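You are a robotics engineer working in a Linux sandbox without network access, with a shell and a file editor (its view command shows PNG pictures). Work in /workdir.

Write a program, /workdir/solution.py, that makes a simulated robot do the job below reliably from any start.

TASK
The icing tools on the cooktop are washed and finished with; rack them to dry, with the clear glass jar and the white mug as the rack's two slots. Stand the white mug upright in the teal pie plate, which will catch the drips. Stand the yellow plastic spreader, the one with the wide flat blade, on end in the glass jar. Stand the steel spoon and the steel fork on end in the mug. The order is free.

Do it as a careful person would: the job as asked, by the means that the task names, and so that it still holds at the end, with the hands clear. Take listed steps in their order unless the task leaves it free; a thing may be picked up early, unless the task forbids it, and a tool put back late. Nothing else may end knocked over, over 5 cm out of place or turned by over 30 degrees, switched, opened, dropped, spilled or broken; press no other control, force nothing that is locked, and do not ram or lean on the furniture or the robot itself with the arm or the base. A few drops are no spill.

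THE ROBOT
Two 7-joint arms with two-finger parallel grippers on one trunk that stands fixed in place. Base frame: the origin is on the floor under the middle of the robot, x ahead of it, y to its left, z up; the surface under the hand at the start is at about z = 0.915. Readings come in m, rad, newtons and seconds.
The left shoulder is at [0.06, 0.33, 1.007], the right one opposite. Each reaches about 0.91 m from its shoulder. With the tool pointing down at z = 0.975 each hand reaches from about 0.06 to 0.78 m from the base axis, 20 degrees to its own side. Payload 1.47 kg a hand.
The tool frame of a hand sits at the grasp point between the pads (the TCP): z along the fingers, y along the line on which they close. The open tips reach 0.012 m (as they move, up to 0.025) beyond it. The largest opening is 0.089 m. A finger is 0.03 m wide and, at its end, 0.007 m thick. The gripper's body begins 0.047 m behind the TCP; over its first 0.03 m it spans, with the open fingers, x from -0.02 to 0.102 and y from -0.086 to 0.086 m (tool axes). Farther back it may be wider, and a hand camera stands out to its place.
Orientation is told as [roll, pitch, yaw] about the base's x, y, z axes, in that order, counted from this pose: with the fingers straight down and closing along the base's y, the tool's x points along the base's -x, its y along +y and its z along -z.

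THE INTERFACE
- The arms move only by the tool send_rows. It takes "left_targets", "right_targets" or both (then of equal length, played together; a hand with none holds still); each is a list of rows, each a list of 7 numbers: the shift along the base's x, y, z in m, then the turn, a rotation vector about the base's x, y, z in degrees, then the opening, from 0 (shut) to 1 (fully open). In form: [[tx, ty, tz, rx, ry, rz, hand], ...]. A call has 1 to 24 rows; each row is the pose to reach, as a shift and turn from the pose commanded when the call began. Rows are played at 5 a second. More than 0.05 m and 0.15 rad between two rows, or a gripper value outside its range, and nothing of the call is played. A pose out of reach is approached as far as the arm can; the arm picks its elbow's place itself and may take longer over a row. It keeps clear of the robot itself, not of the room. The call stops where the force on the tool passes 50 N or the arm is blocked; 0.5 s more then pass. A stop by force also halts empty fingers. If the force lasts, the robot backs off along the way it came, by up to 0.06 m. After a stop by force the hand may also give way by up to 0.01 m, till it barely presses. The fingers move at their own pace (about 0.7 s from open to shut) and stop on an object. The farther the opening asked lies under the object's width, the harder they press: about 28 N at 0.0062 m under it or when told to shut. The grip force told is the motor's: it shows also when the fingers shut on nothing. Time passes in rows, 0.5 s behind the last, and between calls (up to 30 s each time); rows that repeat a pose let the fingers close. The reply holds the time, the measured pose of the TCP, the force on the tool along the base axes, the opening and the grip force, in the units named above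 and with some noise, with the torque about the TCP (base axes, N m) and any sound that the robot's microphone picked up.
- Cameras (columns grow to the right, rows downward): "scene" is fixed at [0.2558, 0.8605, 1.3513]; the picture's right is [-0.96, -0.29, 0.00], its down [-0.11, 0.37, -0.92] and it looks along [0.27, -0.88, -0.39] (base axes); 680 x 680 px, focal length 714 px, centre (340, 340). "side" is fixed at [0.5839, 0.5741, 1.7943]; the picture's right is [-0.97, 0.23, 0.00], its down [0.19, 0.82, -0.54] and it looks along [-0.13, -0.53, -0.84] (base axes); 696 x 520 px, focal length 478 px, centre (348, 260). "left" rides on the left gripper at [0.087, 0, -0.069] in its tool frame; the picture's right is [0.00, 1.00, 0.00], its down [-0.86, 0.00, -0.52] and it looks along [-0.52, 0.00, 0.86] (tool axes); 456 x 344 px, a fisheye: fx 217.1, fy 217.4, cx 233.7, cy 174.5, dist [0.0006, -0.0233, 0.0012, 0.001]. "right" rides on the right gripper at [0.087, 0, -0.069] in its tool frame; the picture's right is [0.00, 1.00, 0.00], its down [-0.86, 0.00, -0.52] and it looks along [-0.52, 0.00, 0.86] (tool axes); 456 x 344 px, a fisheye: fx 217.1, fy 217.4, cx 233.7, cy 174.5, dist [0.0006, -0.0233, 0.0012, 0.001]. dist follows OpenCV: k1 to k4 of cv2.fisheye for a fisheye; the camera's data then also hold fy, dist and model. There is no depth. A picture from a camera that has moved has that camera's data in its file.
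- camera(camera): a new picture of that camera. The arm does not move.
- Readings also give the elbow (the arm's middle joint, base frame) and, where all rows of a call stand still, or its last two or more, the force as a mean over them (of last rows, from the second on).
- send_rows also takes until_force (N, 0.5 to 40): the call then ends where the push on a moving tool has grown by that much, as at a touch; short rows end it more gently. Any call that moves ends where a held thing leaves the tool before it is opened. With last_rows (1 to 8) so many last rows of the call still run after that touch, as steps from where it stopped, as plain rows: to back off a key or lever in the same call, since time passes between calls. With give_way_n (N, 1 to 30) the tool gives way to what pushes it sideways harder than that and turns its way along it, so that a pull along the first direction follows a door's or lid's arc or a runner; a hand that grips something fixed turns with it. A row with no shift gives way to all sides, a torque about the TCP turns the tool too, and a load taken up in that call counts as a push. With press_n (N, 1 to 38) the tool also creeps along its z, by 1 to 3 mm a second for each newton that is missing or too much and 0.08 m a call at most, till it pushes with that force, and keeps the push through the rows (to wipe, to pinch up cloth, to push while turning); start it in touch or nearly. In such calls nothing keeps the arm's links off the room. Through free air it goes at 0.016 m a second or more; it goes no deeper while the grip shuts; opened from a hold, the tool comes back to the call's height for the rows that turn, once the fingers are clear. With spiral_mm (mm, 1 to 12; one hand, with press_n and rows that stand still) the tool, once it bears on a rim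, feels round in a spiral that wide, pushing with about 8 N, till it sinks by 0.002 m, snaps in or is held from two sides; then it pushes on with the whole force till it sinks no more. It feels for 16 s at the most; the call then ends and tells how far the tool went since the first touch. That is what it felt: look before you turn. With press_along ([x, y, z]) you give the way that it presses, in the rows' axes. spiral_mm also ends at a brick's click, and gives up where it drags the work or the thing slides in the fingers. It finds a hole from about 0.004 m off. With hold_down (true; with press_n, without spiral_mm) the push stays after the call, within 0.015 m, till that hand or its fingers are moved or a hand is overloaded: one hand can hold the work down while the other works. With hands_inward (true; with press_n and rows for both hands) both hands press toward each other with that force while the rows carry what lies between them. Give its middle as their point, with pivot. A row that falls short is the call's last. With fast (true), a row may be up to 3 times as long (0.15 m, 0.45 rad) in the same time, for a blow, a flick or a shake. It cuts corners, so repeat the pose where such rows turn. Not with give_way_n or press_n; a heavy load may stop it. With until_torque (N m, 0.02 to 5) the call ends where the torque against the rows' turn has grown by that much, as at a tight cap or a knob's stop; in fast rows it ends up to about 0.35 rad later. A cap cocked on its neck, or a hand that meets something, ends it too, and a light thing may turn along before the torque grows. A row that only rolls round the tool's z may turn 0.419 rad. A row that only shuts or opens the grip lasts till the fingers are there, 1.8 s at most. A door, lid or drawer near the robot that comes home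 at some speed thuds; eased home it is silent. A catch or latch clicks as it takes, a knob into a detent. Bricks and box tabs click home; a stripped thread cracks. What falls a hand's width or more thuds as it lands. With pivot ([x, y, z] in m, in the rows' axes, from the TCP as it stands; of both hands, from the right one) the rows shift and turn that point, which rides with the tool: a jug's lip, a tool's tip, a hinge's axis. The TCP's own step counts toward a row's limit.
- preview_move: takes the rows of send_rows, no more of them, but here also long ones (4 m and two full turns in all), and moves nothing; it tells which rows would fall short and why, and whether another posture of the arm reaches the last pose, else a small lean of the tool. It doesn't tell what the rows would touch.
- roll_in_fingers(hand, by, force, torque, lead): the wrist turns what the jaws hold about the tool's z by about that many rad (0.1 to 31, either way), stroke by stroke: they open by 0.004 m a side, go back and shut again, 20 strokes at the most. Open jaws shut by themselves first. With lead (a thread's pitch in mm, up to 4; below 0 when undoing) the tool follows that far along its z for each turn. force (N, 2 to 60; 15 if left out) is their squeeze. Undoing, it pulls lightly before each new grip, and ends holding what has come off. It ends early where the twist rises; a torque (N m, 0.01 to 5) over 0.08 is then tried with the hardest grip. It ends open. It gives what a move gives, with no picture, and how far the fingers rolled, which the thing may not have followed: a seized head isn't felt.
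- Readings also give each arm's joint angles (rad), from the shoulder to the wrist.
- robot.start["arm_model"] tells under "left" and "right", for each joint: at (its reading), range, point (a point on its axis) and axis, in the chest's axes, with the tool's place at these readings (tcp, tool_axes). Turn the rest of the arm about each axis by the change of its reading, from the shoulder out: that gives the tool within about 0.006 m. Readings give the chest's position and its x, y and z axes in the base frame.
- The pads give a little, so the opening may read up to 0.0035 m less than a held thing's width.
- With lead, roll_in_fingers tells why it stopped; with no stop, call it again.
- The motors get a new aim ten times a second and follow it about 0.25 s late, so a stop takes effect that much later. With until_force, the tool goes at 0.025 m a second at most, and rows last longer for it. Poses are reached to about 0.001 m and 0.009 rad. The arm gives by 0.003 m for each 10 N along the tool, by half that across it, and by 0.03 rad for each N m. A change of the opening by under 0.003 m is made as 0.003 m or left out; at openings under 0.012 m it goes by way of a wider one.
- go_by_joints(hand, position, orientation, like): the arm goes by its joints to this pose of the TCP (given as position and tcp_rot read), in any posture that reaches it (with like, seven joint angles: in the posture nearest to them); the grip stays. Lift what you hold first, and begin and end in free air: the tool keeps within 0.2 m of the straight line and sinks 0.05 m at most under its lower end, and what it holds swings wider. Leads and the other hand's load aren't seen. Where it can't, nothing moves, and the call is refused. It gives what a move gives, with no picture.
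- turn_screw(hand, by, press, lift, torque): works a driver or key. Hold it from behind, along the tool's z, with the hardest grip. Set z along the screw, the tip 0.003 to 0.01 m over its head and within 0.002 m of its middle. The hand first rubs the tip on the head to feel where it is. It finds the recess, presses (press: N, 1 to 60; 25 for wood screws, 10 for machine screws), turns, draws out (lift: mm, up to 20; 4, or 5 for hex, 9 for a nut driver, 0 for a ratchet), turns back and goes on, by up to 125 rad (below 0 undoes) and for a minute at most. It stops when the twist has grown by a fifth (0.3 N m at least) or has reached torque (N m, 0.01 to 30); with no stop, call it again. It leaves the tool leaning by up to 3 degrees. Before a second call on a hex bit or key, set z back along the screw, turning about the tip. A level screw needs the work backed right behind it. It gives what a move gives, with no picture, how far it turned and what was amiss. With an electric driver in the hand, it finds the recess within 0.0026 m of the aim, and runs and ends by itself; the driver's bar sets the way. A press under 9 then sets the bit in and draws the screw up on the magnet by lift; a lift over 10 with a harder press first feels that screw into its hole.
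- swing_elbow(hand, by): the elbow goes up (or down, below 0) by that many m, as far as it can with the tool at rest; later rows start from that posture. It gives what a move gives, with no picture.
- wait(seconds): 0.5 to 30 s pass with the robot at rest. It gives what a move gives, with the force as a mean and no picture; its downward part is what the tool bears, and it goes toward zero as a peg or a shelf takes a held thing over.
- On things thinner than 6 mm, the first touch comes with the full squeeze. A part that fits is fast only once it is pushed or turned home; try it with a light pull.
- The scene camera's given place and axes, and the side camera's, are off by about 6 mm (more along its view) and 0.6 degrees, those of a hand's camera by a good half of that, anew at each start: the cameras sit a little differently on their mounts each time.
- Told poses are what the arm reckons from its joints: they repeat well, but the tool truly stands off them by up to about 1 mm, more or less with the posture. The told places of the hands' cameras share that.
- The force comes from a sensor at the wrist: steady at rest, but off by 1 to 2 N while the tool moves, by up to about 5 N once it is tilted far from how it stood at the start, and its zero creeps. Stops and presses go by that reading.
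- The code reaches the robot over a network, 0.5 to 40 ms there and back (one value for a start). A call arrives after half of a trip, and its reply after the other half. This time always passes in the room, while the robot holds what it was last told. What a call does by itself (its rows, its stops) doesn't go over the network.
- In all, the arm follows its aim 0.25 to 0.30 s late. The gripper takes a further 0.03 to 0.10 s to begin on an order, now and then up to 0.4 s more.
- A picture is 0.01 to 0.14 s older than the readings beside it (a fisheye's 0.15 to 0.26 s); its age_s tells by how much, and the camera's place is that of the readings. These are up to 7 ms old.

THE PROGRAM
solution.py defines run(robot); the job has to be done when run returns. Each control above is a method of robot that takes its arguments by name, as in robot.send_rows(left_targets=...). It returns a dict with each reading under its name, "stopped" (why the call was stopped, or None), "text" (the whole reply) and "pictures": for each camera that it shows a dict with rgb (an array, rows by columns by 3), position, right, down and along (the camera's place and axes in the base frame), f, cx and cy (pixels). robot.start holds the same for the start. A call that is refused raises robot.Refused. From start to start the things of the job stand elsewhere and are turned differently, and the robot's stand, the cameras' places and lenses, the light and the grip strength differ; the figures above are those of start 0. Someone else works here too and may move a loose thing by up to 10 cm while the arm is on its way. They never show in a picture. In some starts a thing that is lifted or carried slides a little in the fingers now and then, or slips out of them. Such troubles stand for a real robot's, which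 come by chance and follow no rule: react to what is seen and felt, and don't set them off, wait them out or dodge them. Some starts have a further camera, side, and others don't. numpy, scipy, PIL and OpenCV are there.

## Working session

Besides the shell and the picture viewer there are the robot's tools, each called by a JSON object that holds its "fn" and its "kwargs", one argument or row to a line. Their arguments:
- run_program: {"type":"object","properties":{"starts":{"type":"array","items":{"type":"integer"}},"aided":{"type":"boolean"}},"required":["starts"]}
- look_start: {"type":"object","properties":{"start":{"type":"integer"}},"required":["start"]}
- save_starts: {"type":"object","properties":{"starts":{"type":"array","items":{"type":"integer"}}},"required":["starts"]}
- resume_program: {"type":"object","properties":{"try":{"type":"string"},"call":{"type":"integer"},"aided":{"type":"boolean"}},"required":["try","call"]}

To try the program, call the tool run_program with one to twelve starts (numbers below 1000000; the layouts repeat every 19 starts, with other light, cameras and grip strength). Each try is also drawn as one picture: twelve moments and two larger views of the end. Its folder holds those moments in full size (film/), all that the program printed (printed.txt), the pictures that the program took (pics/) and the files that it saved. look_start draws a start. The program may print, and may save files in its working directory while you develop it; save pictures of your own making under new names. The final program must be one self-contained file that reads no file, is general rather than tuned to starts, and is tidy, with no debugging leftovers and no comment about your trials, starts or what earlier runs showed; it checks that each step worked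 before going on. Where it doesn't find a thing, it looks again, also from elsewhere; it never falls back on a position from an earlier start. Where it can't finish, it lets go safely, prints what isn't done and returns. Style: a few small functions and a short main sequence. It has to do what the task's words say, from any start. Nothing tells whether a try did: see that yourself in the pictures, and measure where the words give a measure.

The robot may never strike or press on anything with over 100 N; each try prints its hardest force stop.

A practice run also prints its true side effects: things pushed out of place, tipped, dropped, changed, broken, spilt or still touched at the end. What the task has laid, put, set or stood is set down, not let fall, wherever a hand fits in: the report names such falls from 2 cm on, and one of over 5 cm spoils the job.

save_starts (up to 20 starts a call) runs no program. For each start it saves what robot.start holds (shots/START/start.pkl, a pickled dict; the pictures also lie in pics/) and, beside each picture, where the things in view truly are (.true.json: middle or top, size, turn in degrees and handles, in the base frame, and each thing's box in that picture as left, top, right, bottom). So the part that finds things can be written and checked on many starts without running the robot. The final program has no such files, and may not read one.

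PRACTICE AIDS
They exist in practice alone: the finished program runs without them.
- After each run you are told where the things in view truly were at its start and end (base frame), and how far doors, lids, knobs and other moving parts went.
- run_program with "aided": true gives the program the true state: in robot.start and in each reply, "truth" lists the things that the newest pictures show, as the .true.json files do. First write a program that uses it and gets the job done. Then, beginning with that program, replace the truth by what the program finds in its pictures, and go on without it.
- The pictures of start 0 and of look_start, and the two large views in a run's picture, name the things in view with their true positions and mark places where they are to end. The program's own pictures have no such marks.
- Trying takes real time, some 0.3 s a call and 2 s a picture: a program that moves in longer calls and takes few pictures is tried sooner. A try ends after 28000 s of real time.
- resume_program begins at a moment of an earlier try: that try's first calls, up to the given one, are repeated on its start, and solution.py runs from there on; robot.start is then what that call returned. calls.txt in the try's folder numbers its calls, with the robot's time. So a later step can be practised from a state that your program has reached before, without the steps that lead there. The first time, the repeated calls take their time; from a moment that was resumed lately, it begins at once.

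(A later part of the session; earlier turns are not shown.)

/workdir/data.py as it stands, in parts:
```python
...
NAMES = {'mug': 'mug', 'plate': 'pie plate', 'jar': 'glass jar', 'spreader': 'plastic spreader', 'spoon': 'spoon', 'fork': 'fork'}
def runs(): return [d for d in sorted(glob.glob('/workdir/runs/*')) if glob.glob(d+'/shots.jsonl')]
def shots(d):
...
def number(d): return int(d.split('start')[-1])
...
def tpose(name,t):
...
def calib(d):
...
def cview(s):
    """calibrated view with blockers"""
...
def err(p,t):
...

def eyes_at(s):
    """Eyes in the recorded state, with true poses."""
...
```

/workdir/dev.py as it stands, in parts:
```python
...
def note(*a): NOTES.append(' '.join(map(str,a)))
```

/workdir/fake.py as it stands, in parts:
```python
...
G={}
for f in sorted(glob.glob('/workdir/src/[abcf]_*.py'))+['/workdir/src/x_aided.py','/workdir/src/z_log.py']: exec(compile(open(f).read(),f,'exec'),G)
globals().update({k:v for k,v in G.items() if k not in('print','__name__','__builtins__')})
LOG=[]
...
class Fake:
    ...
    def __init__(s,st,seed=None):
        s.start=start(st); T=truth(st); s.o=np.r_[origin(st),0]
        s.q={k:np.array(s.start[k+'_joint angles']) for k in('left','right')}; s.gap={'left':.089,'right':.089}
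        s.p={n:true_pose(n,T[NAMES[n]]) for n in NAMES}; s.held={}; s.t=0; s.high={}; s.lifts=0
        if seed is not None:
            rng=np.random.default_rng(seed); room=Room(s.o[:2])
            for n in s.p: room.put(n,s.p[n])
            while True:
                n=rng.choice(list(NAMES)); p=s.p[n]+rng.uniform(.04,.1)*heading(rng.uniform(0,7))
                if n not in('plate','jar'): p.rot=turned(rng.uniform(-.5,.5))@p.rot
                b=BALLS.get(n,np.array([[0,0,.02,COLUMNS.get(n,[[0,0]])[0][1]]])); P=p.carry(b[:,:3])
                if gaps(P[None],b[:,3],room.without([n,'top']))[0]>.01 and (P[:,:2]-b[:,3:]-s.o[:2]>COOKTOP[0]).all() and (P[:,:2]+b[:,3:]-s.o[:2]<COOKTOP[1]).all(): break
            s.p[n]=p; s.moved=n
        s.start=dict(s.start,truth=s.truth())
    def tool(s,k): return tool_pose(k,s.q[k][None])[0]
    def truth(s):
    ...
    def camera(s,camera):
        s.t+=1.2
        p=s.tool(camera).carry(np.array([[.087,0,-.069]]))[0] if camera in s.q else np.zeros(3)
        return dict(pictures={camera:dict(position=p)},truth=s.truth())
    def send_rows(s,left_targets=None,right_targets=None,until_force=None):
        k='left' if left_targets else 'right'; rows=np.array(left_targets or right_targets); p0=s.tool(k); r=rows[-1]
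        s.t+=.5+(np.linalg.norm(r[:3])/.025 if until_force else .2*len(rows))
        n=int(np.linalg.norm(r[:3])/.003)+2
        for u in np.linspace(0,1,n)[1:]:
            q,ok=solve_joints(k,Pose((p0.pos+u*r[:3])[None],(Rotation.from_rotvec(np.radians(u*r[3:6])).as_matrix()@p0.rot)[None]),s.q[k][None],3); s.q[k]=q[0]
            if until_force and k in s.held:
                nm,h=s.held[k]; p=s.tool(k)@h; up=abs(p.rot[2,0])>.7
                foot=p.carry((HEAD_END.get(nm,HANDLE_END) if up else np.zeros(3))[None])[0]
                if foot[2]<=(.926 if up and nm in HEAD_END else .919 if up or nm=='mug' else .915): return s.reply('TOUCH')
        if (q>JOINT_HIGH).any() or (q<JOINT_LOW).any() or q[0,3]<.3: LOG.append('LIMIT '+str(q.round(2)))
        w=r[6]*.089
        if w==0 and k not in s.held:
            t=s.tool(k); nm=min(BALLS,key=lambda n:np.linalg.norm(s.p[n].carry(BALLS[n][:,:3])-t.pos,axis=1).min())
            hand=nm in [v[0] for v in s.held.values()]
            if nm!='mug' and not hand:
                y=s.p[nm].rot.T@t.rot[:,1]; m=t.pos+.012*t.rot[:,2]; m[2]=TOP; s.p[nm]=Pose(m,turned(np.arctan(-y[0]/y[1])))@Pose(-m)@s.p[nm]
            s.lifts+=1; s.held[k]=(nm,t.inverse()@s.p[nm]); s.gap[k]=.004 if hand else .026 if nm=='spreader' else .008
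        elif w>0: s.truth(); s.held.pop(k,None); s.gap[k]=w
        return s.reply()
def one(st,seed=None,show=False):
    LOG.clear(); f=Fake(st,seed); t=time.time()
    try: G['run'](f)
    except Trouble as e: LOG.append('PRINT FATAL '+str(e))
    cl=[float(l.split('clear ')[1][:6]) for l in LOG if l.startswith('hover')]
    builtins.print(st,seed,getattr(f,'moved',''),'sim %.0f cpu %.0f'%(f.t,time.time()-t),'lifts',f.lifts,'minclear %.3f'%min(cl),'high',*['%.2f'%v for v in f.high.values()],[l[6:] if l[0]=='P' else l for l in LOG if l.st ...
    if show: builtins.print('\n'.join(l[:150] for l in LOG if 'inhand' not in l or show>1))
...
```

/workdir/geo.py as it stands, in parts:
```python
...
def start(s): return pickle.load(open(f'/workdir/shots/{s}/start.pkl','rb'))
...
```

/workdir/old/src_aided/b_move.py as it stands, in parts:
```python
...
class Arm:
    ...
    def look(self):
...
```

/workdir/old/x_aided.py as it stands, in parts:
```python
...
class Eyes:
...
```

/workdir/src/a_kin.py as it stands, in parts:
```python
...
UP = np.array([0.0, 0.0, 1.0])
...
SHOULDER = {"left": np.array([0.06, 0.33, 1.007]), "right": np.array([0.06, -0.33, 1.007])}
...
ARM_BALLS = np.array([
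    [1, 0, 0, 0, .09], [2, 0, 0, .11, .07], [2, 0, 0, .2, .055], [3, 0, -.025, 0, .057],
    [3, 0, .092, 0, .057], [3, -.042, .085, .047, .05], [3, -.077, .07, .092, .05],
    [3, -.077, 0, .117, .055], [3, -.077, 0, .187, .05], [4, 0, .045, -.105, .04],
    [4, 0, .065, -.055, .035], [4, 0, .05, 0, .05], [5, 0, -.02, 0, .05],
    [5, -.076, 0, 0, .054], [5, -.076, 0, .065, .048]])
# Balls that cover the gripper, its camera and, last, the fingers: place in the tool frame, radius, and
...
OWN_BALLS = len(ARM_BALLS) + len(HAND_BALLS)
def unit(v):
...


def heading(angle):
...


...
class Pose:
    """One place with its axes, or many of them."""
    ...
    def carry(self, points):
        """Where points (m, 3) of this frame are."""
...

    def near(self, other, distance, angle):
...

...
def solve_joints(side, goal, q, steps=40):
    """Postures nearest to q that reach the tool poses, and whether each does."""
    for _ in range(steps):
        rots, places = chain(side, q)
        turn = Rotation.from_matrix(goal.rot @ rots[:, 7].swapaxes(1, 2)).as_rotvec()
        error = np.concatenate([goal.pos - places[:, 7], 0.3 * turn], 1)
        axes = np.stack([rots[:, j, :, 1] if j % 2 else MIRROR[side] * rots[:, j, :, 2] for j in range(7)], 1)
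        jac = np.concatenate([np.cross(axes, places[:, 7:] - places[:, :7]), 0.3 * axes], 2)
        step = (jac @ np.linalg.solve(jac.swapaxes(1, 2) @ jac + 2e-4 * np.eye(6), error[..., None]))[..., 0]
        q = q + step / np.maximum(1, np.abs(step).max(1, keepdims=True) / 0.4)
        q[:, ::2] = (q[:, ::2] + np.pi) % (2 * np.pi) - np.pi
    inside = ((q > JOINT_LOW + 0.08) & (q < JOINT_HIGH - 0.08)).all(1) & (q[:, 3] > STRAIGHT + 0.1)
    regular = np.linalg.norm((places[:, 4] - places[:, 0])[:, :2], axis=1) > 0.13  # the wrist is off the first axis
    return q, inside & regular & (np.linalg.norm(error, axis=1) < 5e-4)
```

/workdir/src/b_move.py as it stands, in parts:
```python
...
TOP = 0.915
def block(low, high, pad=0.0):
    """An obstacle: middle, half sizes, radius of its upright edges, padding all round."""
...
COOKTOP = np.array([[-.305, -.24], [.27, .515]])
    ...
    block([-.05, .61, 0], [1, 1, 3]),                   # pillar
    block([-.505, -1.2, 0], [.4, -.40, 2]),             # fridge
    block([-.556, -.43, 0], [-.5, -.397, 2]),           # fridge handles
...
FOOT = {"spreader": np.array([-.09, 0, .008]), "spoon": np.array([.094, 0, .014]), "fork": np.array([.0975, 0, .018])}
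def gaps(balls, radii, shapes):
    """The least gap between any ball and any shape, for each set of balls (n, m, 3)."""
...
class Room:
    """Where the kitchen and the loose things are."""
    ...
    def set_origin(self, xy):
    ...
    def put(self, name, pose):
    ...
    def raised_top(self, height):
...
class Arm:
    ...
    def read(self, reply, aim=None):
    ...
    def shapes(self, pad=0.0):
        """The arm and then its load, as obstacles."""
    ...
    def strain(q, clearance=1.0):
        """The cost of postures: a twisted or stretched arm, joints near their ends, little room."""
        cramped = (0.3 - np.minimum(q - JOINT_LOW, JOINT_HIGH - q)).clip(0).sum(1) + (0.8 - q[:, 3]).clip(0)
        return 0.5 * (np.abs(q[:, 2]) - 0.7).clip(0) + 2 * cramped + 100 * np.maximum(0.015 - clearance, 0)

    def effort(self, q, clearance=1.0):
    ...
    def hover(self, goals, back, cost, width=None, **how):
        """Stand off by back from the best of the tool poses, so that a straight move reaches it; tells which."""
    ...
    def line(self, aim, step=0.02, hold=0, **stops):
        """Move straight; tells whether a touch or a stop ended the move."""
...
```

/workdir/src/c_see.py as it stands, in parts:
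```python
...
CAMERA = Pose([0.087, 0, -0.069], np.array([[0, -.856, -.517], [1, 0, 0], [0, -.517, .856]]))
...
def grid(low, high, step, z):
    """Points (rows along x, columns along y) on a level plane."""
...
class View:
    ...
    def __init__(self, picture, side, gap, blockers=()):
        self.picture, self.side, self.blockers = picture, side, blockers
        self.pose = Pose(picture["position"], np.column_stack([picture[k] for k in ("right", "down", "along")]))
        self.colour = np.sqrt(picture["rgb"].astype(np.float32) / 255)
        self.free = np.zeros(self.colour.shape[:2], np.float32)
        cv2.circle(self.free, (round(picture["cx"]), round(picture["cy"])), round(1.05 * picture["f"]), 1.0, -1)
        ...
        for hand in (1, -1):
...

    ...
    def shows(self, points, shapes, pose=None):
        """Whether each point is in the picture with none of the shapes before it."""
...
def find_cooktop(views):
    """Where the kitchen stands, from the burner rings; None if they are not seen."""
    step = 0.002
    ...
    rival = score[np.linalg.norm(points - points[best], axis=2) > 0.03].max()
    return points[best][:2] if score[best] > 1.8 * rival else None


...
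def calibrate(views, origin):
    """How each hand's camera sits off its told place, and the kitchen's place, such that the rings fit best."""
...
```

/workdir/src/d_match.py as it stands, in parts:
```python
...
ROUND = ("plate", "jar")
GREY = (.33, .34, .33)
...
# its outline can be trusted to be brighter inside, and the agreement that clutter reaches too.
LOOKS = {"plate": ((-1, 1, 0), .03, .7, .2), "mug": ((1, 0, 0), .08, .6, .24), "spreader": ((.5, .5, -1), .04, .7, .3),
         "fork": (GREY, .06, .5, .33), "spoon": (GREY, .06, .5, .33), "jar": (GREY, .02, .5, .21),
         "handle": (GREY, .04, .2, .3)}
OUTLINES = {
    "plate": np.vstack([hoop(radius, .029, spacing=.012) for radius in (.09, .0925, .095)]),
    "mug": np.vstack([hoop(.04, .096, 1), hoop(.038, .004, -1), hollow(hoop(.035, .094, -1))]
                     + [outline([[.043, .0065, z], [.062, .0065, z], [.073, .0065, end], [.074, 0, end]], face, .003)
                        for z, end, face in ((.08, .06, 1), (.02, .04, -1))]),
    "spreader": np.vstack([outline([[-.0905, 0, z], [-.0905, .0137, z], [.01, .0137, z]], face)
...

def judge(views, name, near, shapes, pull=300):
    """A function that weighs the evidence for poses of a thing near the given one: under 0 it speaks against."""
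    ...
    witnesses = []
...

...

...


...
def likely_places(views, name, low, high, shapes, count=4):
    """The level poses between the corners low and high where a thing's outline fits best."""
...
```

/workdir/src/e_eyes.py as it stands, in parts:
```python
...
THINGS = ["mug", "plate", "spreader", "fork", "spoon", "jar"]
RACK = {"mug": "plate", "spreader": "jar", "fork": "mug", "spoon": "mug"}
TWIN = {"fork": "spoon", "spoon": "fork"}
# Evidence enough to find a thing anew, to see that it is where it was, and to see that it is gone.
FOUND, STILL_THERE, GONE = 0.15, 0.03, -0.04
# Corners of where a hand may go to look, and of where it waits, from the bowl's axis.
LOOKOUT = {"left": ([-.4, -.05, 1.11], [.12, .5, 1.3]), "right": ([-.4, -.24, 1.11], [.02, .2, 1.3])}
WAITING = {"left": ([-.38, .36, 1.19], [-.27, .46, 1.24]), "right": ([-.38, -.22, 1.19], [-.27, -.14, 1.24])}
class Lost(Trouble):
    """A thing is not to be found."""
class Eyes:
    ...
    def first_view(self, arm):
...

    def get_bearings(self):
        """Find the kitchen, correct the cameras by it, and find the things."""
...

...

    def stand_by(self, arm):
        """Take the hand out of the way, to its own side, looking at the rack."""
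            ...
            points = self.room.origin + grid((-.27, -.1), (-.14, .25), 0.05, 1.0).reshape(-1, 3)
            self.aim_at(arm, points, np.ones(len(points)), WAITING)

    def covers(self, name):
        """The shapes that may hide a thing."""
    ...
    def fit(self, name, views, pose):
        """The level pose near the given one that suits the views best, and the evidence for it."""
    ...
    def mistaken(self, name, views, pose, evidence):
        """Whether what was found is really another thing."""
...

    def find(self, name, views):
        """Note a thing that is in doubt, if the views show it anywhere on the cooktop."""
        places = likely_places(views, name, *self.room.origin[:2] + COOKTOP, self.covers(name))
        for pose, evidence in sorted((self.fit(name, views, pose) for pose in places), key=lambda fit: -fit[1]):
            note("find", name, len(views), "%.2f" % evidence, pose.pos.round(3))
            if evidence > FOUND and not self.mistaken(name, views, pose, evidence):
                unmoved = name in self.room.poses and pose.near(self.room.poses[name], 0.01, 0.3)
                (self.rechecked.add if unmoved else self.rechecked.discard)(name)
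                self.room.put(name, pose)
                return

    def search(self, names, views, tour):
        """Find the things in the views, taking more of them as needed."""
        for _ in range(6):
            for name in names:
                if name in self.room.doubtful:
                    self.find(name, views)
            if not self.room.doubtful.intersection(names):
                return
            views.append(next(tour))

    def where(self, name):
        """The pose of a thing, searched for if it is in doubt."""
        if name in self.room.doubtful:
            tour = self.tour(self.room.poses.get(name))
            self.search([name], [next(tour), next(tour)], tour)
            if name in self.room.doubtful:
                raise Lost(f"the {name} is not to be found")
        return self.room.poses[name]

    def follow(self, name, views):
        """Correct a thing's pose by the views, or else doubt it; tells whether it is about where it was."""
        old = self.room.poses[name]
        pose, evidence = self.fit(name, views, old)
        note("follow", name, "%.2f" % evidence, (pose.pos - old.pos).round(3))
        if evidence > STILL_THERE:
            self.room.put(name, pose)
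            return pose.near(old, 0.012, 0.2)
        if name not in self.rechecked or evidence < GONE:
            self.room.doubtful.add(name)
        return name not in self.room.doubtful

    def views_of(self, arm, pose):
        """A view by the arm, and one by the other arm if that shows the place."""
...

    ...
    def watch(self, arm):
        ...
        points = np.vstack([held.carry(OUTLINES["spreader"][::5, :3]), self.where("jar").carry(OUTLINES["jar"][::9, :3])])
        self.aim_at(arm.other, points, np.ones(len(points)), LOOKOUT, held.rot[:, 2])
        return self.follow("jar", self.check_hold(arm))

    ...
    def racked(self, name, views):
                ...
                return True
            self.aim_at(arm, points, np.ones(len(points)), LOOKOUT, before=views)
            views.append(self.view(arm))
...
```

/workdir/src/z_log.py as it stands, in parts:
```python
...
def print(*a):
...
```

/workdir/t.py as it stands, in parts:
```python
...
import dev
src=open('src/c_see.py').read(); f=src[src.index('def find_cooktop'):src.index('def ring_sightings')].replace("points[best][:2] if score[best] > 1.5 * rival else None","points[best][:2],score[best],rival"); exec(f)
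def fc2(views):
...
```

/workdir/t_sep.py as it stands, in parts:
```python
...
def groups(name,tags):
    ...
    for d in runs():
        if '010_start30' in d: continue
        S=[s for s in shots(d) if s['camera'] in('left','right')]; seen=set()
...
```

```bash
cd /workdir && python3 - <<'E'
def sub(f,a,b):
    s=open(f).read(); assert s.count(a)==1,(f,a,s.count(a)); open(f,'w').write(s.replace(a,b))
def between(f,a,b,new):
    s=open(f).read(); i=s.index(a); j=s.index(b,i); open(f,'w').write(s[:i]+new+s[j:])
# arm model
sub('src/a_kin.py','''    [1, 0, 0, 0, .09], [2, 0, 0, .11, .07], [2, 0, 0, .2, .055], [3, 0, -.025, 0, .057],
    [3, 0, .092, 0, .057], [3, -.042, .085, .047, .05], [3, -.077, .07, .092, .05],
    [3, -.077, 0, .117, .055], [3, -.077, 0, .187, .05], [4, 0, .045, -.105, .04],
    [4, 0, .065, -.055, .035], [4, 0, .05, 0, .05], [5, 0, -.02, 0, .05],
''','''    [1, 0, 0, 0, .09], [2, 0, 0, .11, .07], [2, 0, 0, .2, .055], [3, 0, -.025, 0, .068],
    [3, 0, .092, 0, .068], [3, -.042, .085, .047, .055], [3, -.077, .07, .092, .055],
    [3, -.077, 0, .117, .055], [3, -.077, 0, .187, .05], [4, 0, .045, -.105, .045],
    [4, 0, .065, -.055, .042], [4, 0, .05, 0, .068], [5, 0, -.02, 0, .055],
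''')
sub('src/a_kin.py','''    regular = np.linalg.norm((places[:, 4] - places[:, 0])[:, :2], axis=1) > 0.13  # the wrist is off the first axis
''','''    wrist = places[:, 4] - places[:, 0]
    regular = (wrist[:, 0] > 0.05) & (np.hypot(wrist[:, 0], wrist[:, 1]) > 0.13)  # well ahead of the first axis
''')
sub('src/b_move.py','block([-.505, -1.2, 0], [.4, -.40, 2]),             # fridge','block([-.505, -1.2, 0], [.4, -.395, 2]),            # fridge')
sub('src/b_move.py','''        return 0.5 * (np.abs(q[:, 2]) - 0.7).clip(0) + 2 * cramped + 100 * np.maximum(0.015 - clearance, 0)
''','''        tight = 85 * np.maximum(0.015 - clearance, 0) + 15 * np.maximum(0.04 - clearance, 0)
        return 0.5 * (np.abs(q[:, 2]) - 0.7).clip(0) + 2 * cramped + tight
''')
# cooktop
sub('src/c_see.py','"""Where the kitchen stands, from the burner rings; None if they are not seen."""','"""Where the kitchen stands, from the burner rings, after how many times better they fit there than elsewhere."""')
sub('src/c_see.py','''    return points[best][:2] if score[best] > 1.8 * rival else None
''','''    return score[best] / (rival + 1e-9), tuple(points[best][:2])
''')
sub('src/c_see.py',"self.picture, self.side, self.blockers = picture, side, blockers","self.picture, self.side, self.blockers = picture, side, blockers")
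sub('src/d_match.py','"mug": ((1, 0, 0), .08, .6, .24)','"mug": ((1, 0, 0), .04, .4, .25)')
sub('src/d_match.py','"jar": (GREY, .02, .5, .21)','"jar": (GREY, .012, .45, .21)')

f='src/e_eyes.py'
between(f,'    def get_bearings(self):','    def stand_by(','''    def find_kitchen(self, views):
        """Find the cooktop roughly, tilting the hands up to look farther until one of them or both show it."""
        for _ in range(5):
            certainty, origin = max(find_cooktop(part) for part in (views, views[::2], views[1::2]))
            note("cooktop", certainty, origin)
            if certainty > 1.7:
                return origin
            for arm in self.arms:
                arm.line(Pose(arm.aim.pos + 0.02 * UP, Rotation.from_euler("y", -0.2).as_matrix() @ arm.aim.rot))
                views.append(self.view(arm))
        raise Lost("the cooktop is not to be seen")

    def get_bearings(self):
        """Find the kitchen, correct the cameras by it, and find the things."""
        first, views = [self.first_view(arm) for arm in self.arms], []
        self.room.set_origin(self.find_kitchen(first))
        for _ in range(5):
            self.look_around(views)
        self.mounts, origin = calibrate(first + views, np.array(find_cooktop(views)[1]))
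        self.room.set_origin(origin)
        for view in views:
            view.pose = view.pose @ self.mounts[view.side]
        self.search(THINGS, views)

    def sight(self, view, cameras, points, facing=UP):
        """How well the camera of a view would show each point (m) from each pose (n)."""
        toward = cameras.pos[:, None] - points
        nearness = (0.28 / np.linalg.norm(toward, axis=2)).clip(0, 1) ** 2
        return view.shows(points, self.room.fixed, cameras) * np.abs(unit(toward) @ facing) * nearness

    def aim_at(self, arm, points, need=1.0, box=LOOKOUT, facing=UP, before=()):
        """Take the hand to where, in the box, its camera shows the points best, away from the views before."""
        count, rng, need = 400, arm.rng, np.broadcast_to(need, len(points))
        places = self.room.origin + rng.uniform(*box[arm.side], (count, 3))
        along = unit(points[rng.choice(len(points), count, p=need / need.sum())] - places - 0.09 * UP)
        right = unit(np.cross(heading(rng.uniform(0, 2 * np.pi, count)), along))
        pitch = Rotation.from_euler("x", -rng.uniform(0, 0.35, (count, 1))).as_matrix()
        tools = Pose(places, np.stack([right, np.cross(along, right), along], -1) @ pitch @ CAMERA.rot.T)
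        lens = self.first_view(arm)
        lens.blockers = arm.other.shapes()[:OWN_BALLS]
        sight = self.sight(lens, tools @ CAMERA, points, facing) @ need
        cost = -5 * sight / (sight.max() + 1e-9)
        cost += 30 * (0.25 - np.linalg.norm(places - arm.other.at.pos, axis=1)).clip(0)
        for view in before:
            cost += 20 * (0.13 - np.linalg.norm((tools @ CAMERA).pos - view.pose.pos, axis=1)).clip(0)
        best = np.argsort(cost)[:160]
        arm.hover(tools[best], 0.001 * UP, cost[best], extra=self.room.raised_top(0.14))

    def look_at(self, views, points, need=1.0):
        """Add a view of the points, by a free hand and from a new place."""
        on_left = np.average(points[:, 1] > self.room.origin[1] + 0.08, weights=np.broadcast_to(need, len(points)))
        arm = self.arms[0 if on_left > 0.5 else 1]
        arm = arm.other if arm.held else arm
        self.aim_at(arm, points, need, before=views)
        views.append(self.view(arm))

    def look_around(self, views, near=None):
        """Add a view of what the views show least of the cooktop, or of the part around the pose near."""
        corners = self.room.origin[:2] + COOKTOP
        flat = grid(corners[0] + 0.02, corners[1], 0.055, TOP + 0.01).reshape(-1, 3)
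        points = np.vstack([flat, flat[flat[:, 1] < self.room.origin[1] + 0.1] + 0.11 * UP])
        points = points[gaps(points[:, None], 0.02, self.room.fixed) > 0]
        need = np.exp(-np.linalg.norm((points - near.pos)[:, :2], axis=1) / 0.06) if near else np.ones(len(points))
        for view in views:
            need *= 1 - 0.75 * self.sight(view, view.pose[None], points)[0]
        self.look_at(views, points, need)

''')
sub(f,"self.aim_at(arm, points, np.ones(len(points)), WAITING)","self.aim_at(arm, points, box=WAITING)")
between(f,'    def find(self, name, views):','    def views_of(','''    def find(self, name, views):
        """Note a thing if the views show it anywhere on the cooktop; else gives any pose that is worth a closer look."""
        places = likely_places(views, name, *self.room.origin[:2] + COOKTOP, self.covers(name))
        for pose, evidence in sorted((self.fit(name, views, pose) for pose in places), key=lambda fit: -fit[1]):
            note("find", name, len(views), "%.2f" % evidence, pose.pos.round(3))
            if evidence > STILL_THERE and not self.mistaken(name, views, pose, evidence):
                if evidence < FOUND:
                    return pose
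                unmoved = name in self.room.poses and pose.near(self.room.poses[name], 0.01, 0.3)
                (self.rechecked.add if unmoved else self.rechecked.discard)(name)
                self.room.put(name, pose)
                break
        return None

    def search(self, names, views):
        """Find the things in the views, taking more of them as needed."""
        for turn in range(9):
            guesses = {name: self.find(name, views) for name in names if name in self.room.doubtful}
            missing = [name for name in names if name in self.room.doubtful]
            if not missing or turn == 8:
                return
            name = missing[turn // 2 % len(missing)]
            if guesses[name] and turn % 2 == 0:
                self.look_at(views, guesses[name].carry(OUTLINES[name][::4, :3]))
            else:
                self.look_around(views, self.room.poses.get(name) if turn < 3 else None)

    def where(self, name):
        """The pose of a thing, searched for if it is in doubt."""
        if name in self.room.doubtful:
            views = []
            for _ in range(2):
                self.look_around(views, self.room.poses.get(name))
            self.search([name], views)
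            if name in self.room.doubtful:
                raise Lost(f"the {name} is not to be found")
        return self.room.poses[name]

    def follow(self, name, views):
        """Correct a thing's pose by the views, or else doubt it; tells whether it is about where it was."""
        old = self.room.poses[name]
        pose, evidence = self.fit(name, views, old)
        note("follow", name, "%.2f" % evidence, (pose.pos - old.pos).round(3))
        if evidence > FOUND:
            self.room.put(name, pose)
            return pose.near(old, 0.012, 0.2)
        if evidence < (GONE if name in self.rechecked else STILL_THERE):
            self.room.doubtful.add(name)
            return False
        return True

''')
sub(f,"FOUND, STILL_THERE, GONE = 0.15, 0.03, -0.04","FOUND, STILL_THERE, GONE = 0.15, 0.01, -0.06")
sub(f,"self.aim_at(arm.other, points, np.ones(len(points)), LOOKOUT, held.rot[:, 2])","self.aim_at(arm.other, points, facing=held.rot[:, 2])")
sub(f,"self.aim_at(arm, points, np.ones(len(points)), LOOKOUT, before=views)","self.aim_at(arm, points, before=views)")
sub('src/d_match.py',"def judge(views, name, near, shapes, pull=300):","def judge(views, name, near, shapes, pull=600):")
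E
cat > t_find.py <<'E'
"""global search on the first five survey views"""
from dev import *
from data import *
import sys
for d in runs()[int(sys.argv[1])::int(sys.argv[2])]:
    S=[s for s in shots(d) if s['tag']=='survey' and s['camera']!='scene'][:5]
    if len(S)<5 or '010_start30' in d: continue
    V=[cview(s) for s in S]; e=eyes_at(S[-1]); true=dict(e.room.poses); from truths import truth
    e.room=Room(); e.room.set_origin(calib(d)[1]); e.rechecked=set()
    for a in e.arms: a.room=e.room
    T=truth(number(d)) ; out=[]
    for n in THINGS:
        t=tpose(n,T[NAMES[n]])
        fits=sorted((e.fit(n,V,p) for p in likely_places(V,n,*e.room.origin[:2]+COOKTOP,e.covers(n))),key=lambda f:-f[1])
        good=[f for f in fits if f[0].near(t,.012,.2)]; bad=[f for f in fits if np.linalg.norm(f[0].pos-t.pos)>.03 and not e.mistaken(n,V,*f)]
        e.find(n,V)
        er=err(e.room.poses[n],t) if n in e.room.poses else None
        out.append('%s %s/%s %s'%(n[:3],'%.2f'%good[0][1] if good else '--','%.2f'%bad[0][1] if bad else '--','%.0f,%.0f'%(np.hypot(*er[:2]),abs(er[2])) if er else 'NO'))
    print(d.split('/')[-1],' | '.join(out),flush=True)
E
(python3 t_find.py 0 2 > o1.txt 2>&1 &  python3 t_find.py 1 2 > o2.txt 2>&1; wait); cat o1.txt o2.txt
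```

```text
Traceback (most recent call last):
  File "/workdir/t_find.py", line 13, in <module>
    t=tpose(n,T[NAMES[n]])
              ~^^^^^^^^^^
KeyError: 'mug'
Traceback (most recent call last):
  File "/workdir/t_find.py", line 13, in <module>
    t=tpose(n,T[NAMES[n]])
              ~^^^^^^^^^^
KeyError: 'mug'
```

```bash
cd /workdir && sed -i 's/T=truth(number(d)) ;/T=truth(number(d)%19) ;/' t_find.py && cat truths.py && (python3 t_find.py 0 2 > o1.txt 2>&1 &  python3 t_find.py 1 2 > o2.txt 2>&1; wait); cat o1.txt o2.txt
```

```text
import json,glob,pickle,sys
def truth(s):
    T={}
    for f in sorted(glob.glob(f'shots/{s}/pics/*.true.json')):
        for t in json.load(open(f))['things']:
            T.setdefault(t['name'],t)
    return T
if __name__=='__main__':
  for s in range(20):
    T=truth(s); d=pickle.load(open(f'shots/{s}/start.pkl','rb'))
    print('==',s,list(d['pictures']),d['left_position'],d['right_position'],d['chest position'], d['pictures']['scene']['position'])
    for n,t in T.items():
        if 'mixer' in n and 'head' not in n: continue
        print('   ',n,t.get('centre',t.get('top')),t.get('size'),t.get('yaw'),t.get('foot_top_z'),t.get('handles'))
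def origin(s):
    import numpy as np
    T=truth(s%19); return np.array(T['mixing bowl']['centre'][:2] if 'mixing bowl' in T else [0.815,-0.1])
005_start20 mug 0.37/-0.05 2,1 | pla 0.30/-0.03 5,0 | spr 0.52/0.10 1,0 | for 0.37/0.11 1,1 | spo 0.20/0.02 3,0 | jar 0.19/-0.06 2,0
005_start28 mug 0.54/-0.08 1,1 | pla 0.33/-0.02 5,0 | spr 0.32/-0.02 4,2 | for 0.50/0.06 2,0 | spo 0.29/-- 3,0 | jar 0.47/-0.02 1,0
006_start38 mug 0.51/0.02 1,0 | pla 0.47/-0.14 4,0 | spr 0.46/0.07 0,1 | for 0.42/0.07 1,0 | spo 0.39/-- 2,0 | jar 0.22/-0.17 0,0
006_start41 mug 0.48/-0.02 2,2 | pla 0.40/-0.23 4,0 | spr 0.24/-0.08 3,2 | for 0.56/0.16 1,0 | spo 0.31/-- 1,2 | jar 0.33/-0.06 0,0
006_start43 mug 0.52/-0.08 1,1 | pla 0.43/-0.05 4,0 | spr 0.40/-0.02 2,1 | for 0.35/0.02 1,0 | spo 0.37/-- 1,1 | jar 0.34/-0.07 1,0
006_start47 mug 0.57/-0.06 0,1 | pla 0.37/-0.03 4,0 | spr 0.40/0.01 3,2 | for 0.51/0.04 1,0 | spo 0.28/0.01 1,1 | jar 0.53/-0.01 0,0
007_start7 mug 0.72/-0.06 0,0 | pla 0.39/-0.09 1,0 | spr 0.35/-0.00 4,1 | for --/0.11 NO | spo 0.18/-- 1,1 | jar 0.41/-- 1,0
010_start12 mug 0.77/-0.08 1,1 | pla 0.42/-0.04 2,0 | spr 0.43/0.07 1,1 | for 0.23/0.07 1,1 | spo 0.33/-0.04 2,1 | jar 0.52/-- 1,0
010_start14 mug 0.33/-0.02 3,1 | pla 0.40/-0.00 2,0 | spr 0.47/0.04 1,0 | for 0.43/0.11 1,0 | spo 0.56/0.05 1,0 | jar 0.29/-0.06 1,0
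010_start16 mug 0.34/-0.01 1,0 | pla 0.39/-0.03 5,0 | spr 0.32/-0.03 1,1 | for 0.26/0.03 2,0 | spo 0.34/-0.03 1,1 | jar 0.29/-0.09 1,0
010_start18 mug 0.41/-0.03 1,1 | pla 0.34/-0.02 5,0 | spr 0.39/0.02 1,1 | for 0.34/0.10 1,0 | spo 0.25/-- 2,0 | jar 0.21/-- 1,0
010_start38 mug 0.68/-0.09 2,2 | pla 0.34/-0.13 4,0 | spr 0.42/0.10 2,1 | for 0.45/0.04 3,0 | spo 0.32/0.04 0,0 | jar 0.26/-0.02 2,0
005_start21 mug 0.56/-0.06 1,1 | pla 0.23/-0.15 5,0 | spr 0.09/-0.05 NO | for 0.46/0.07 1,0 | spo 0.28/-- 3,0 | jar 0.22/0.02 2,0
005_start30 mug 0.54/-0.03 2,0 | pla 0.53/-0.04 4,0 | spr 0.68/0.10 2,1 | for 0.36/0.14 3,1 | spo 0.41/0.07 3,0 | jar 0.49/0.00 2,0
006_start40 mug 0.45/-0.05 1,1 | pla 0.43/-0.17 2,0 | spr 0.31/-0.00 0,1 | for 0.39/0.16 2,0 | spo 0.27/0.03 2,0 | jar 0.33/-0.02 1,0
006_start42 mug 0.50/0.00 1,1 | pla 0.35/-0.13 1,0 | spr 0.29/-0.08 2,0 | for 0.32/0.12 2,0 | spo 0.24/0.03 1,0 | jar 0.06/-0.00 NO
006_start44 mug 0.34/-0.09 0,1 | pla 0.27/-0.04 4,0 | spr 0.40/0.03 1,0 | for 0.18/0.09 2,0 | spo 0.27/-0.01 2,1 | jar 0.42/-0.08 1,0
006_start49 mug 0.68/-0.06 1,0 | pla 0.60/-0.14 3,0 | spr 0.44/0.02 1,1 | for 0.43/0.12 4,1 | spo 0.36/-- 4,0 | jar 0.47/-0.01 1,0
010_start10 mug 0.31/-0.10 2,4 | pla 0.29/-0.04 4,0 | spr 0.33/0.02 2,1 | for 0.53/0.05 1,0 | spo 0.44/0.09 0,0 | jar 0.28/-0.09 1,0
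010_start13 mug 0.63/-0.09 1,1 | pla 0.38/-0.00 1,0 | spr 0.30/-0.03 1,2 | for 0.41/0.08 1,1 | spo 0.21/0.06 2,0 | jar 0.41/-0.07 2,0
010_start15 mug 0.50/-0.07 1,0 | pla 0.41/-0.07 3,0 | spr 0.22/0.06 3,2 | for 0.26/0.12 3,0 | spo 0.40/0.11 1,0 | jar 0.28/-0.02 2,0
010_start17 mug 0.38/-0.03 2,1 | pla 0.32/-0.10 2,0 | spr 0.19/-0.07 2,2 | for 0.35/0.12 2,0 | spo 0.24/0.05 2,1 | jar 0.35/-0.09 1,0
010_start8 mug 0.39/-0.15 1,1 | pla 0.41/-0.03 4,0 | spr 0.40/0.03 4,1 | for 0.29/0.11 1,0 | spo 0.44/-- 2,1 | jar 0.24/0.00 1,0
```

```bash
cd /workdir && grep -h "find fork" runs/010*/log.txt runs/007*/log.txt | awk '$4<0.2 && $4>0.04' | head -12; sed -i 's/places = likely_places(views, name, \*self.room.origin\[:2\] + COOKTOP, self.covers(name))/places = likely_places(views, name, *self.room.origin[:2] + COOKTOP + [[0.02], [-0.02]], self.covers(name))/' src/e_eyes.py && sed -i 's/\*e.room.origin\[:2\]+COOKTOP,/*e.room.origin[:2]+COOKTOP+[[.02],[-.02]],/; s/.%.2f.%bad\[0\]\[1\] if bad/"%.2f"%bad[0][1]+(str((bad[0][0].pos-e.room.origin)[:2].round(2)) if bad[0][1]>.06 else "") if bad/' t_find.py && (python3 t_find.py 0 2 > o1.txt 2>&1 &  python3 t_find.py 1 2 > o2.txt 2>&1; wait); cat o1.txt o2.txt | cut -d'|' -f3-5
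```

```text
find fork 5 0.12 [0.364 0.187 0.915]
find fork 5 0.10 [0.364 0.174 0.915]
find fork 5 0.09 [ 0.36  -0.103  0.915]
find fork 6 0.19 [0.848 0.139 0.915]
find fork 6 0.12 [0.364 0.187 0.915]
find fork 6 0.10 [0.364 0.174 0.915]
find fork 6 0.09 [ 0.36  -0.103  0.915]
find fork 7 0.19 [0.848 0.139 0.915]
find fork 7 0.11 [0.364 0.188 0.915]
find fork 7 0.09 [ 0.36  -0.103  0.915]
 spr 0.52/0.10[-0.17  0.26] 1,0 | for 0.37/0.04 1,1 | spo 0.20/0.01 3,0 
 spr 0.32/-0.02 4,2 | for 0.50/0.05 2,0 | spo 0.29/-- 3,0 
 spr 0.46/0.07[0.07 0.18] 0,1 | for 0.42/0.07[-0.14  0.4 ] 1,0 | spo 0.39/-- 2,0 
 spr 0.24/-0.07 3,2 | for 0.56/0.20[0.19 0.28] 1,0 | spo 0.31/-- 1,2 
 spr 0.41/-0.02 2,1 | for 0.35/0.02 1,0 | spo 0.37/-0.03 1,1 
 spr 0.40/-0.00 3,2 | for 0.51/0.04 1,0 | spo 0.28/-- 1,1 
 spr 0.35/-0.00 4,1 | for 0.14/0.08[0.2  0.31] NO | spo 0.18/-- 1,1 
 spr 0.43/0.07[-0.24  0.32] 1,1 | for 0.23/0.08[0.06 0.32] 1,1 | spo 0.33/0.08[0.06 0.32] 2,1 
 spr 0.47/0.04 1,0 | for 0.43/0.11[0.09 0.35] 1,0 | spo 0.56/0.06 1,0 
 spr 0.32/-0.03 1,1 | for 0.26/-- 2,0 | spo 0.34/-- 1,1 
 spr 0.39/0.02 1,1 | for 0.34/0.10[-0.15  0.48] 1,0 | spo 0.25/-- 2,0 
 spr 0.42/0.10[0.07 0.18] 2,1 | for 0.45/0.01 3,0 | spo 0.32/-- 0,0 
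 spr 0.09/-0.05 NO | for 0.46/0.03 1,0 | spo 0.28/-- 3,0 
 spr 0.68/0.10[-0.23  0.32] 2,1 | for 0.36/0.06[0.04 0.4 ] 3,1 | spo 0.41/-- 3,0 
 spr 0.31/-0.00 0,1 | for 0.39/-0.05 2,0 | spo 0.27/-- 2,0 
 spr 0.29/-0.08 2,0 | for 0.32/0.14[-0.16  0.46] 2,0 | spo 0.24/0.03 1,0 
 spr 0.40/0.03 1,0 | for 0.18/-- 2,0 | spo 0.27/-- 2,1 
 spr 0.44/0.02 1,1 | for 0.43/0.10[0.03 0.4 ] 4,1 | spo 0.36/-- 4,0 
 spr 0.33/0.02 2,1 | for 0.53/-0.06 1,0 | spo 0.44/-- 0,0 
 spr 0.30/-0.03 1,2 | for 0.41/-0.02 1,1 | spo 0.21/-- 2,0 
 spr 0.22/0.00 3,2 | for 0.26/0.00 3,0 | spo 0.40/-- 1,0 
 spr 0.19/-0.07 2,2 | for 0.35/0.14[0.21 0.3 ] 2,0 | spo 0.24/-- 2,1 
 spr 0.40/0.03 4,1 | for 0.29/0.11[-0.13  0.44] 1,0 | spo 0.44/-- 2,1 
```

```bash
cd /workdir && python3 - <<'E'
s=open('fake.py').read()
s=s.replace("sorted(glob.glob('/workdir/src/[abcf]_*.py'))+['/workdir/src/x_aided.py','/workdir/src/z_log.py']","sorted(glob.glob('/workdir/src/[a-fz]_*.py'))")
s=s.replace("room=Room(s.o[:2])","room=Room(); room.set_origin(s.o[:2])")
s=s.replace('''        p=s.tool(camera).carry(np.array([[.087,0,-.069]]))[0] if camera in s.q else np.zeros(3)
        return dict(pictures={camera:dict(position=p)},truth=s.truth())
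''','''        c=s.tool(camera)@CAMERA
        return dict(pictures={camera:dict(s.start['pictures'][camera],position=c.pos,right=c.rot[:,0],down=c.rot[:,1],along=c.rot[:,2])},truth=s.truth())
''')
s=s.replace("(HEAD_END.get(nm,HANDLE_END) if up else np.zeros(3))","(FOOT[nm] if up else np.zeros(3))").replace("nm in HEAD_END","nm in TWIN")
s=s.replace("def one(st,seed=None,show=False):\n    LOG.clear(); f=Fake(st,seed); t=time.time()",'''F=[]
G['find_cooktop']=lambda v:(9,tuple(F[-1].o[:2]))
G['calibrate']=lambda v,o:({k:Pose([0,0,0]) for k in SHOULDER},o)
G['likely_places']=lambda v,n,*a:[F[-1].p[n]]
def fit(self,n,v,pose): F[-1].truth(); return (F[-1].p[n],.5) if pose.near(F[-1].p[n],.02,.3 if n not in ROUND else 9) else (pose,-.2)
def standing(self,n,v):
    p=F[-1].p[n]; self.room.put(n,p); return np.linalg.norm((p.pos-F[-1].p[RACK[n]].pos)[:2])<.05
Eyes.fit,Eyes.standing,Eyes.check_hold=fit,standing,lambda self,arm:[]
def one(st,seed=None,show=False):
    LOG.clear(); f=Fake(st,seed); t=time.time(); F.append(f)''')
open('fake.py','w').write(s)
E
cat fk.sh; time python3 fake.py 7
```

```text
#!/bin/bash
# run the fake on the given starts with two workers
printf '%s\n' "$@" | xargs -P2 -n1 timeout 120 python3 fake.py 2>&1 | sort -n | cut -c1-260
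7 None  sim 205 cpu 6 lifts 5 minclear 0.015 high 1.18 1.17 1.14 1.15 []
real	0m6.195s
user	0m6.044s
sys	0m0.136s
```

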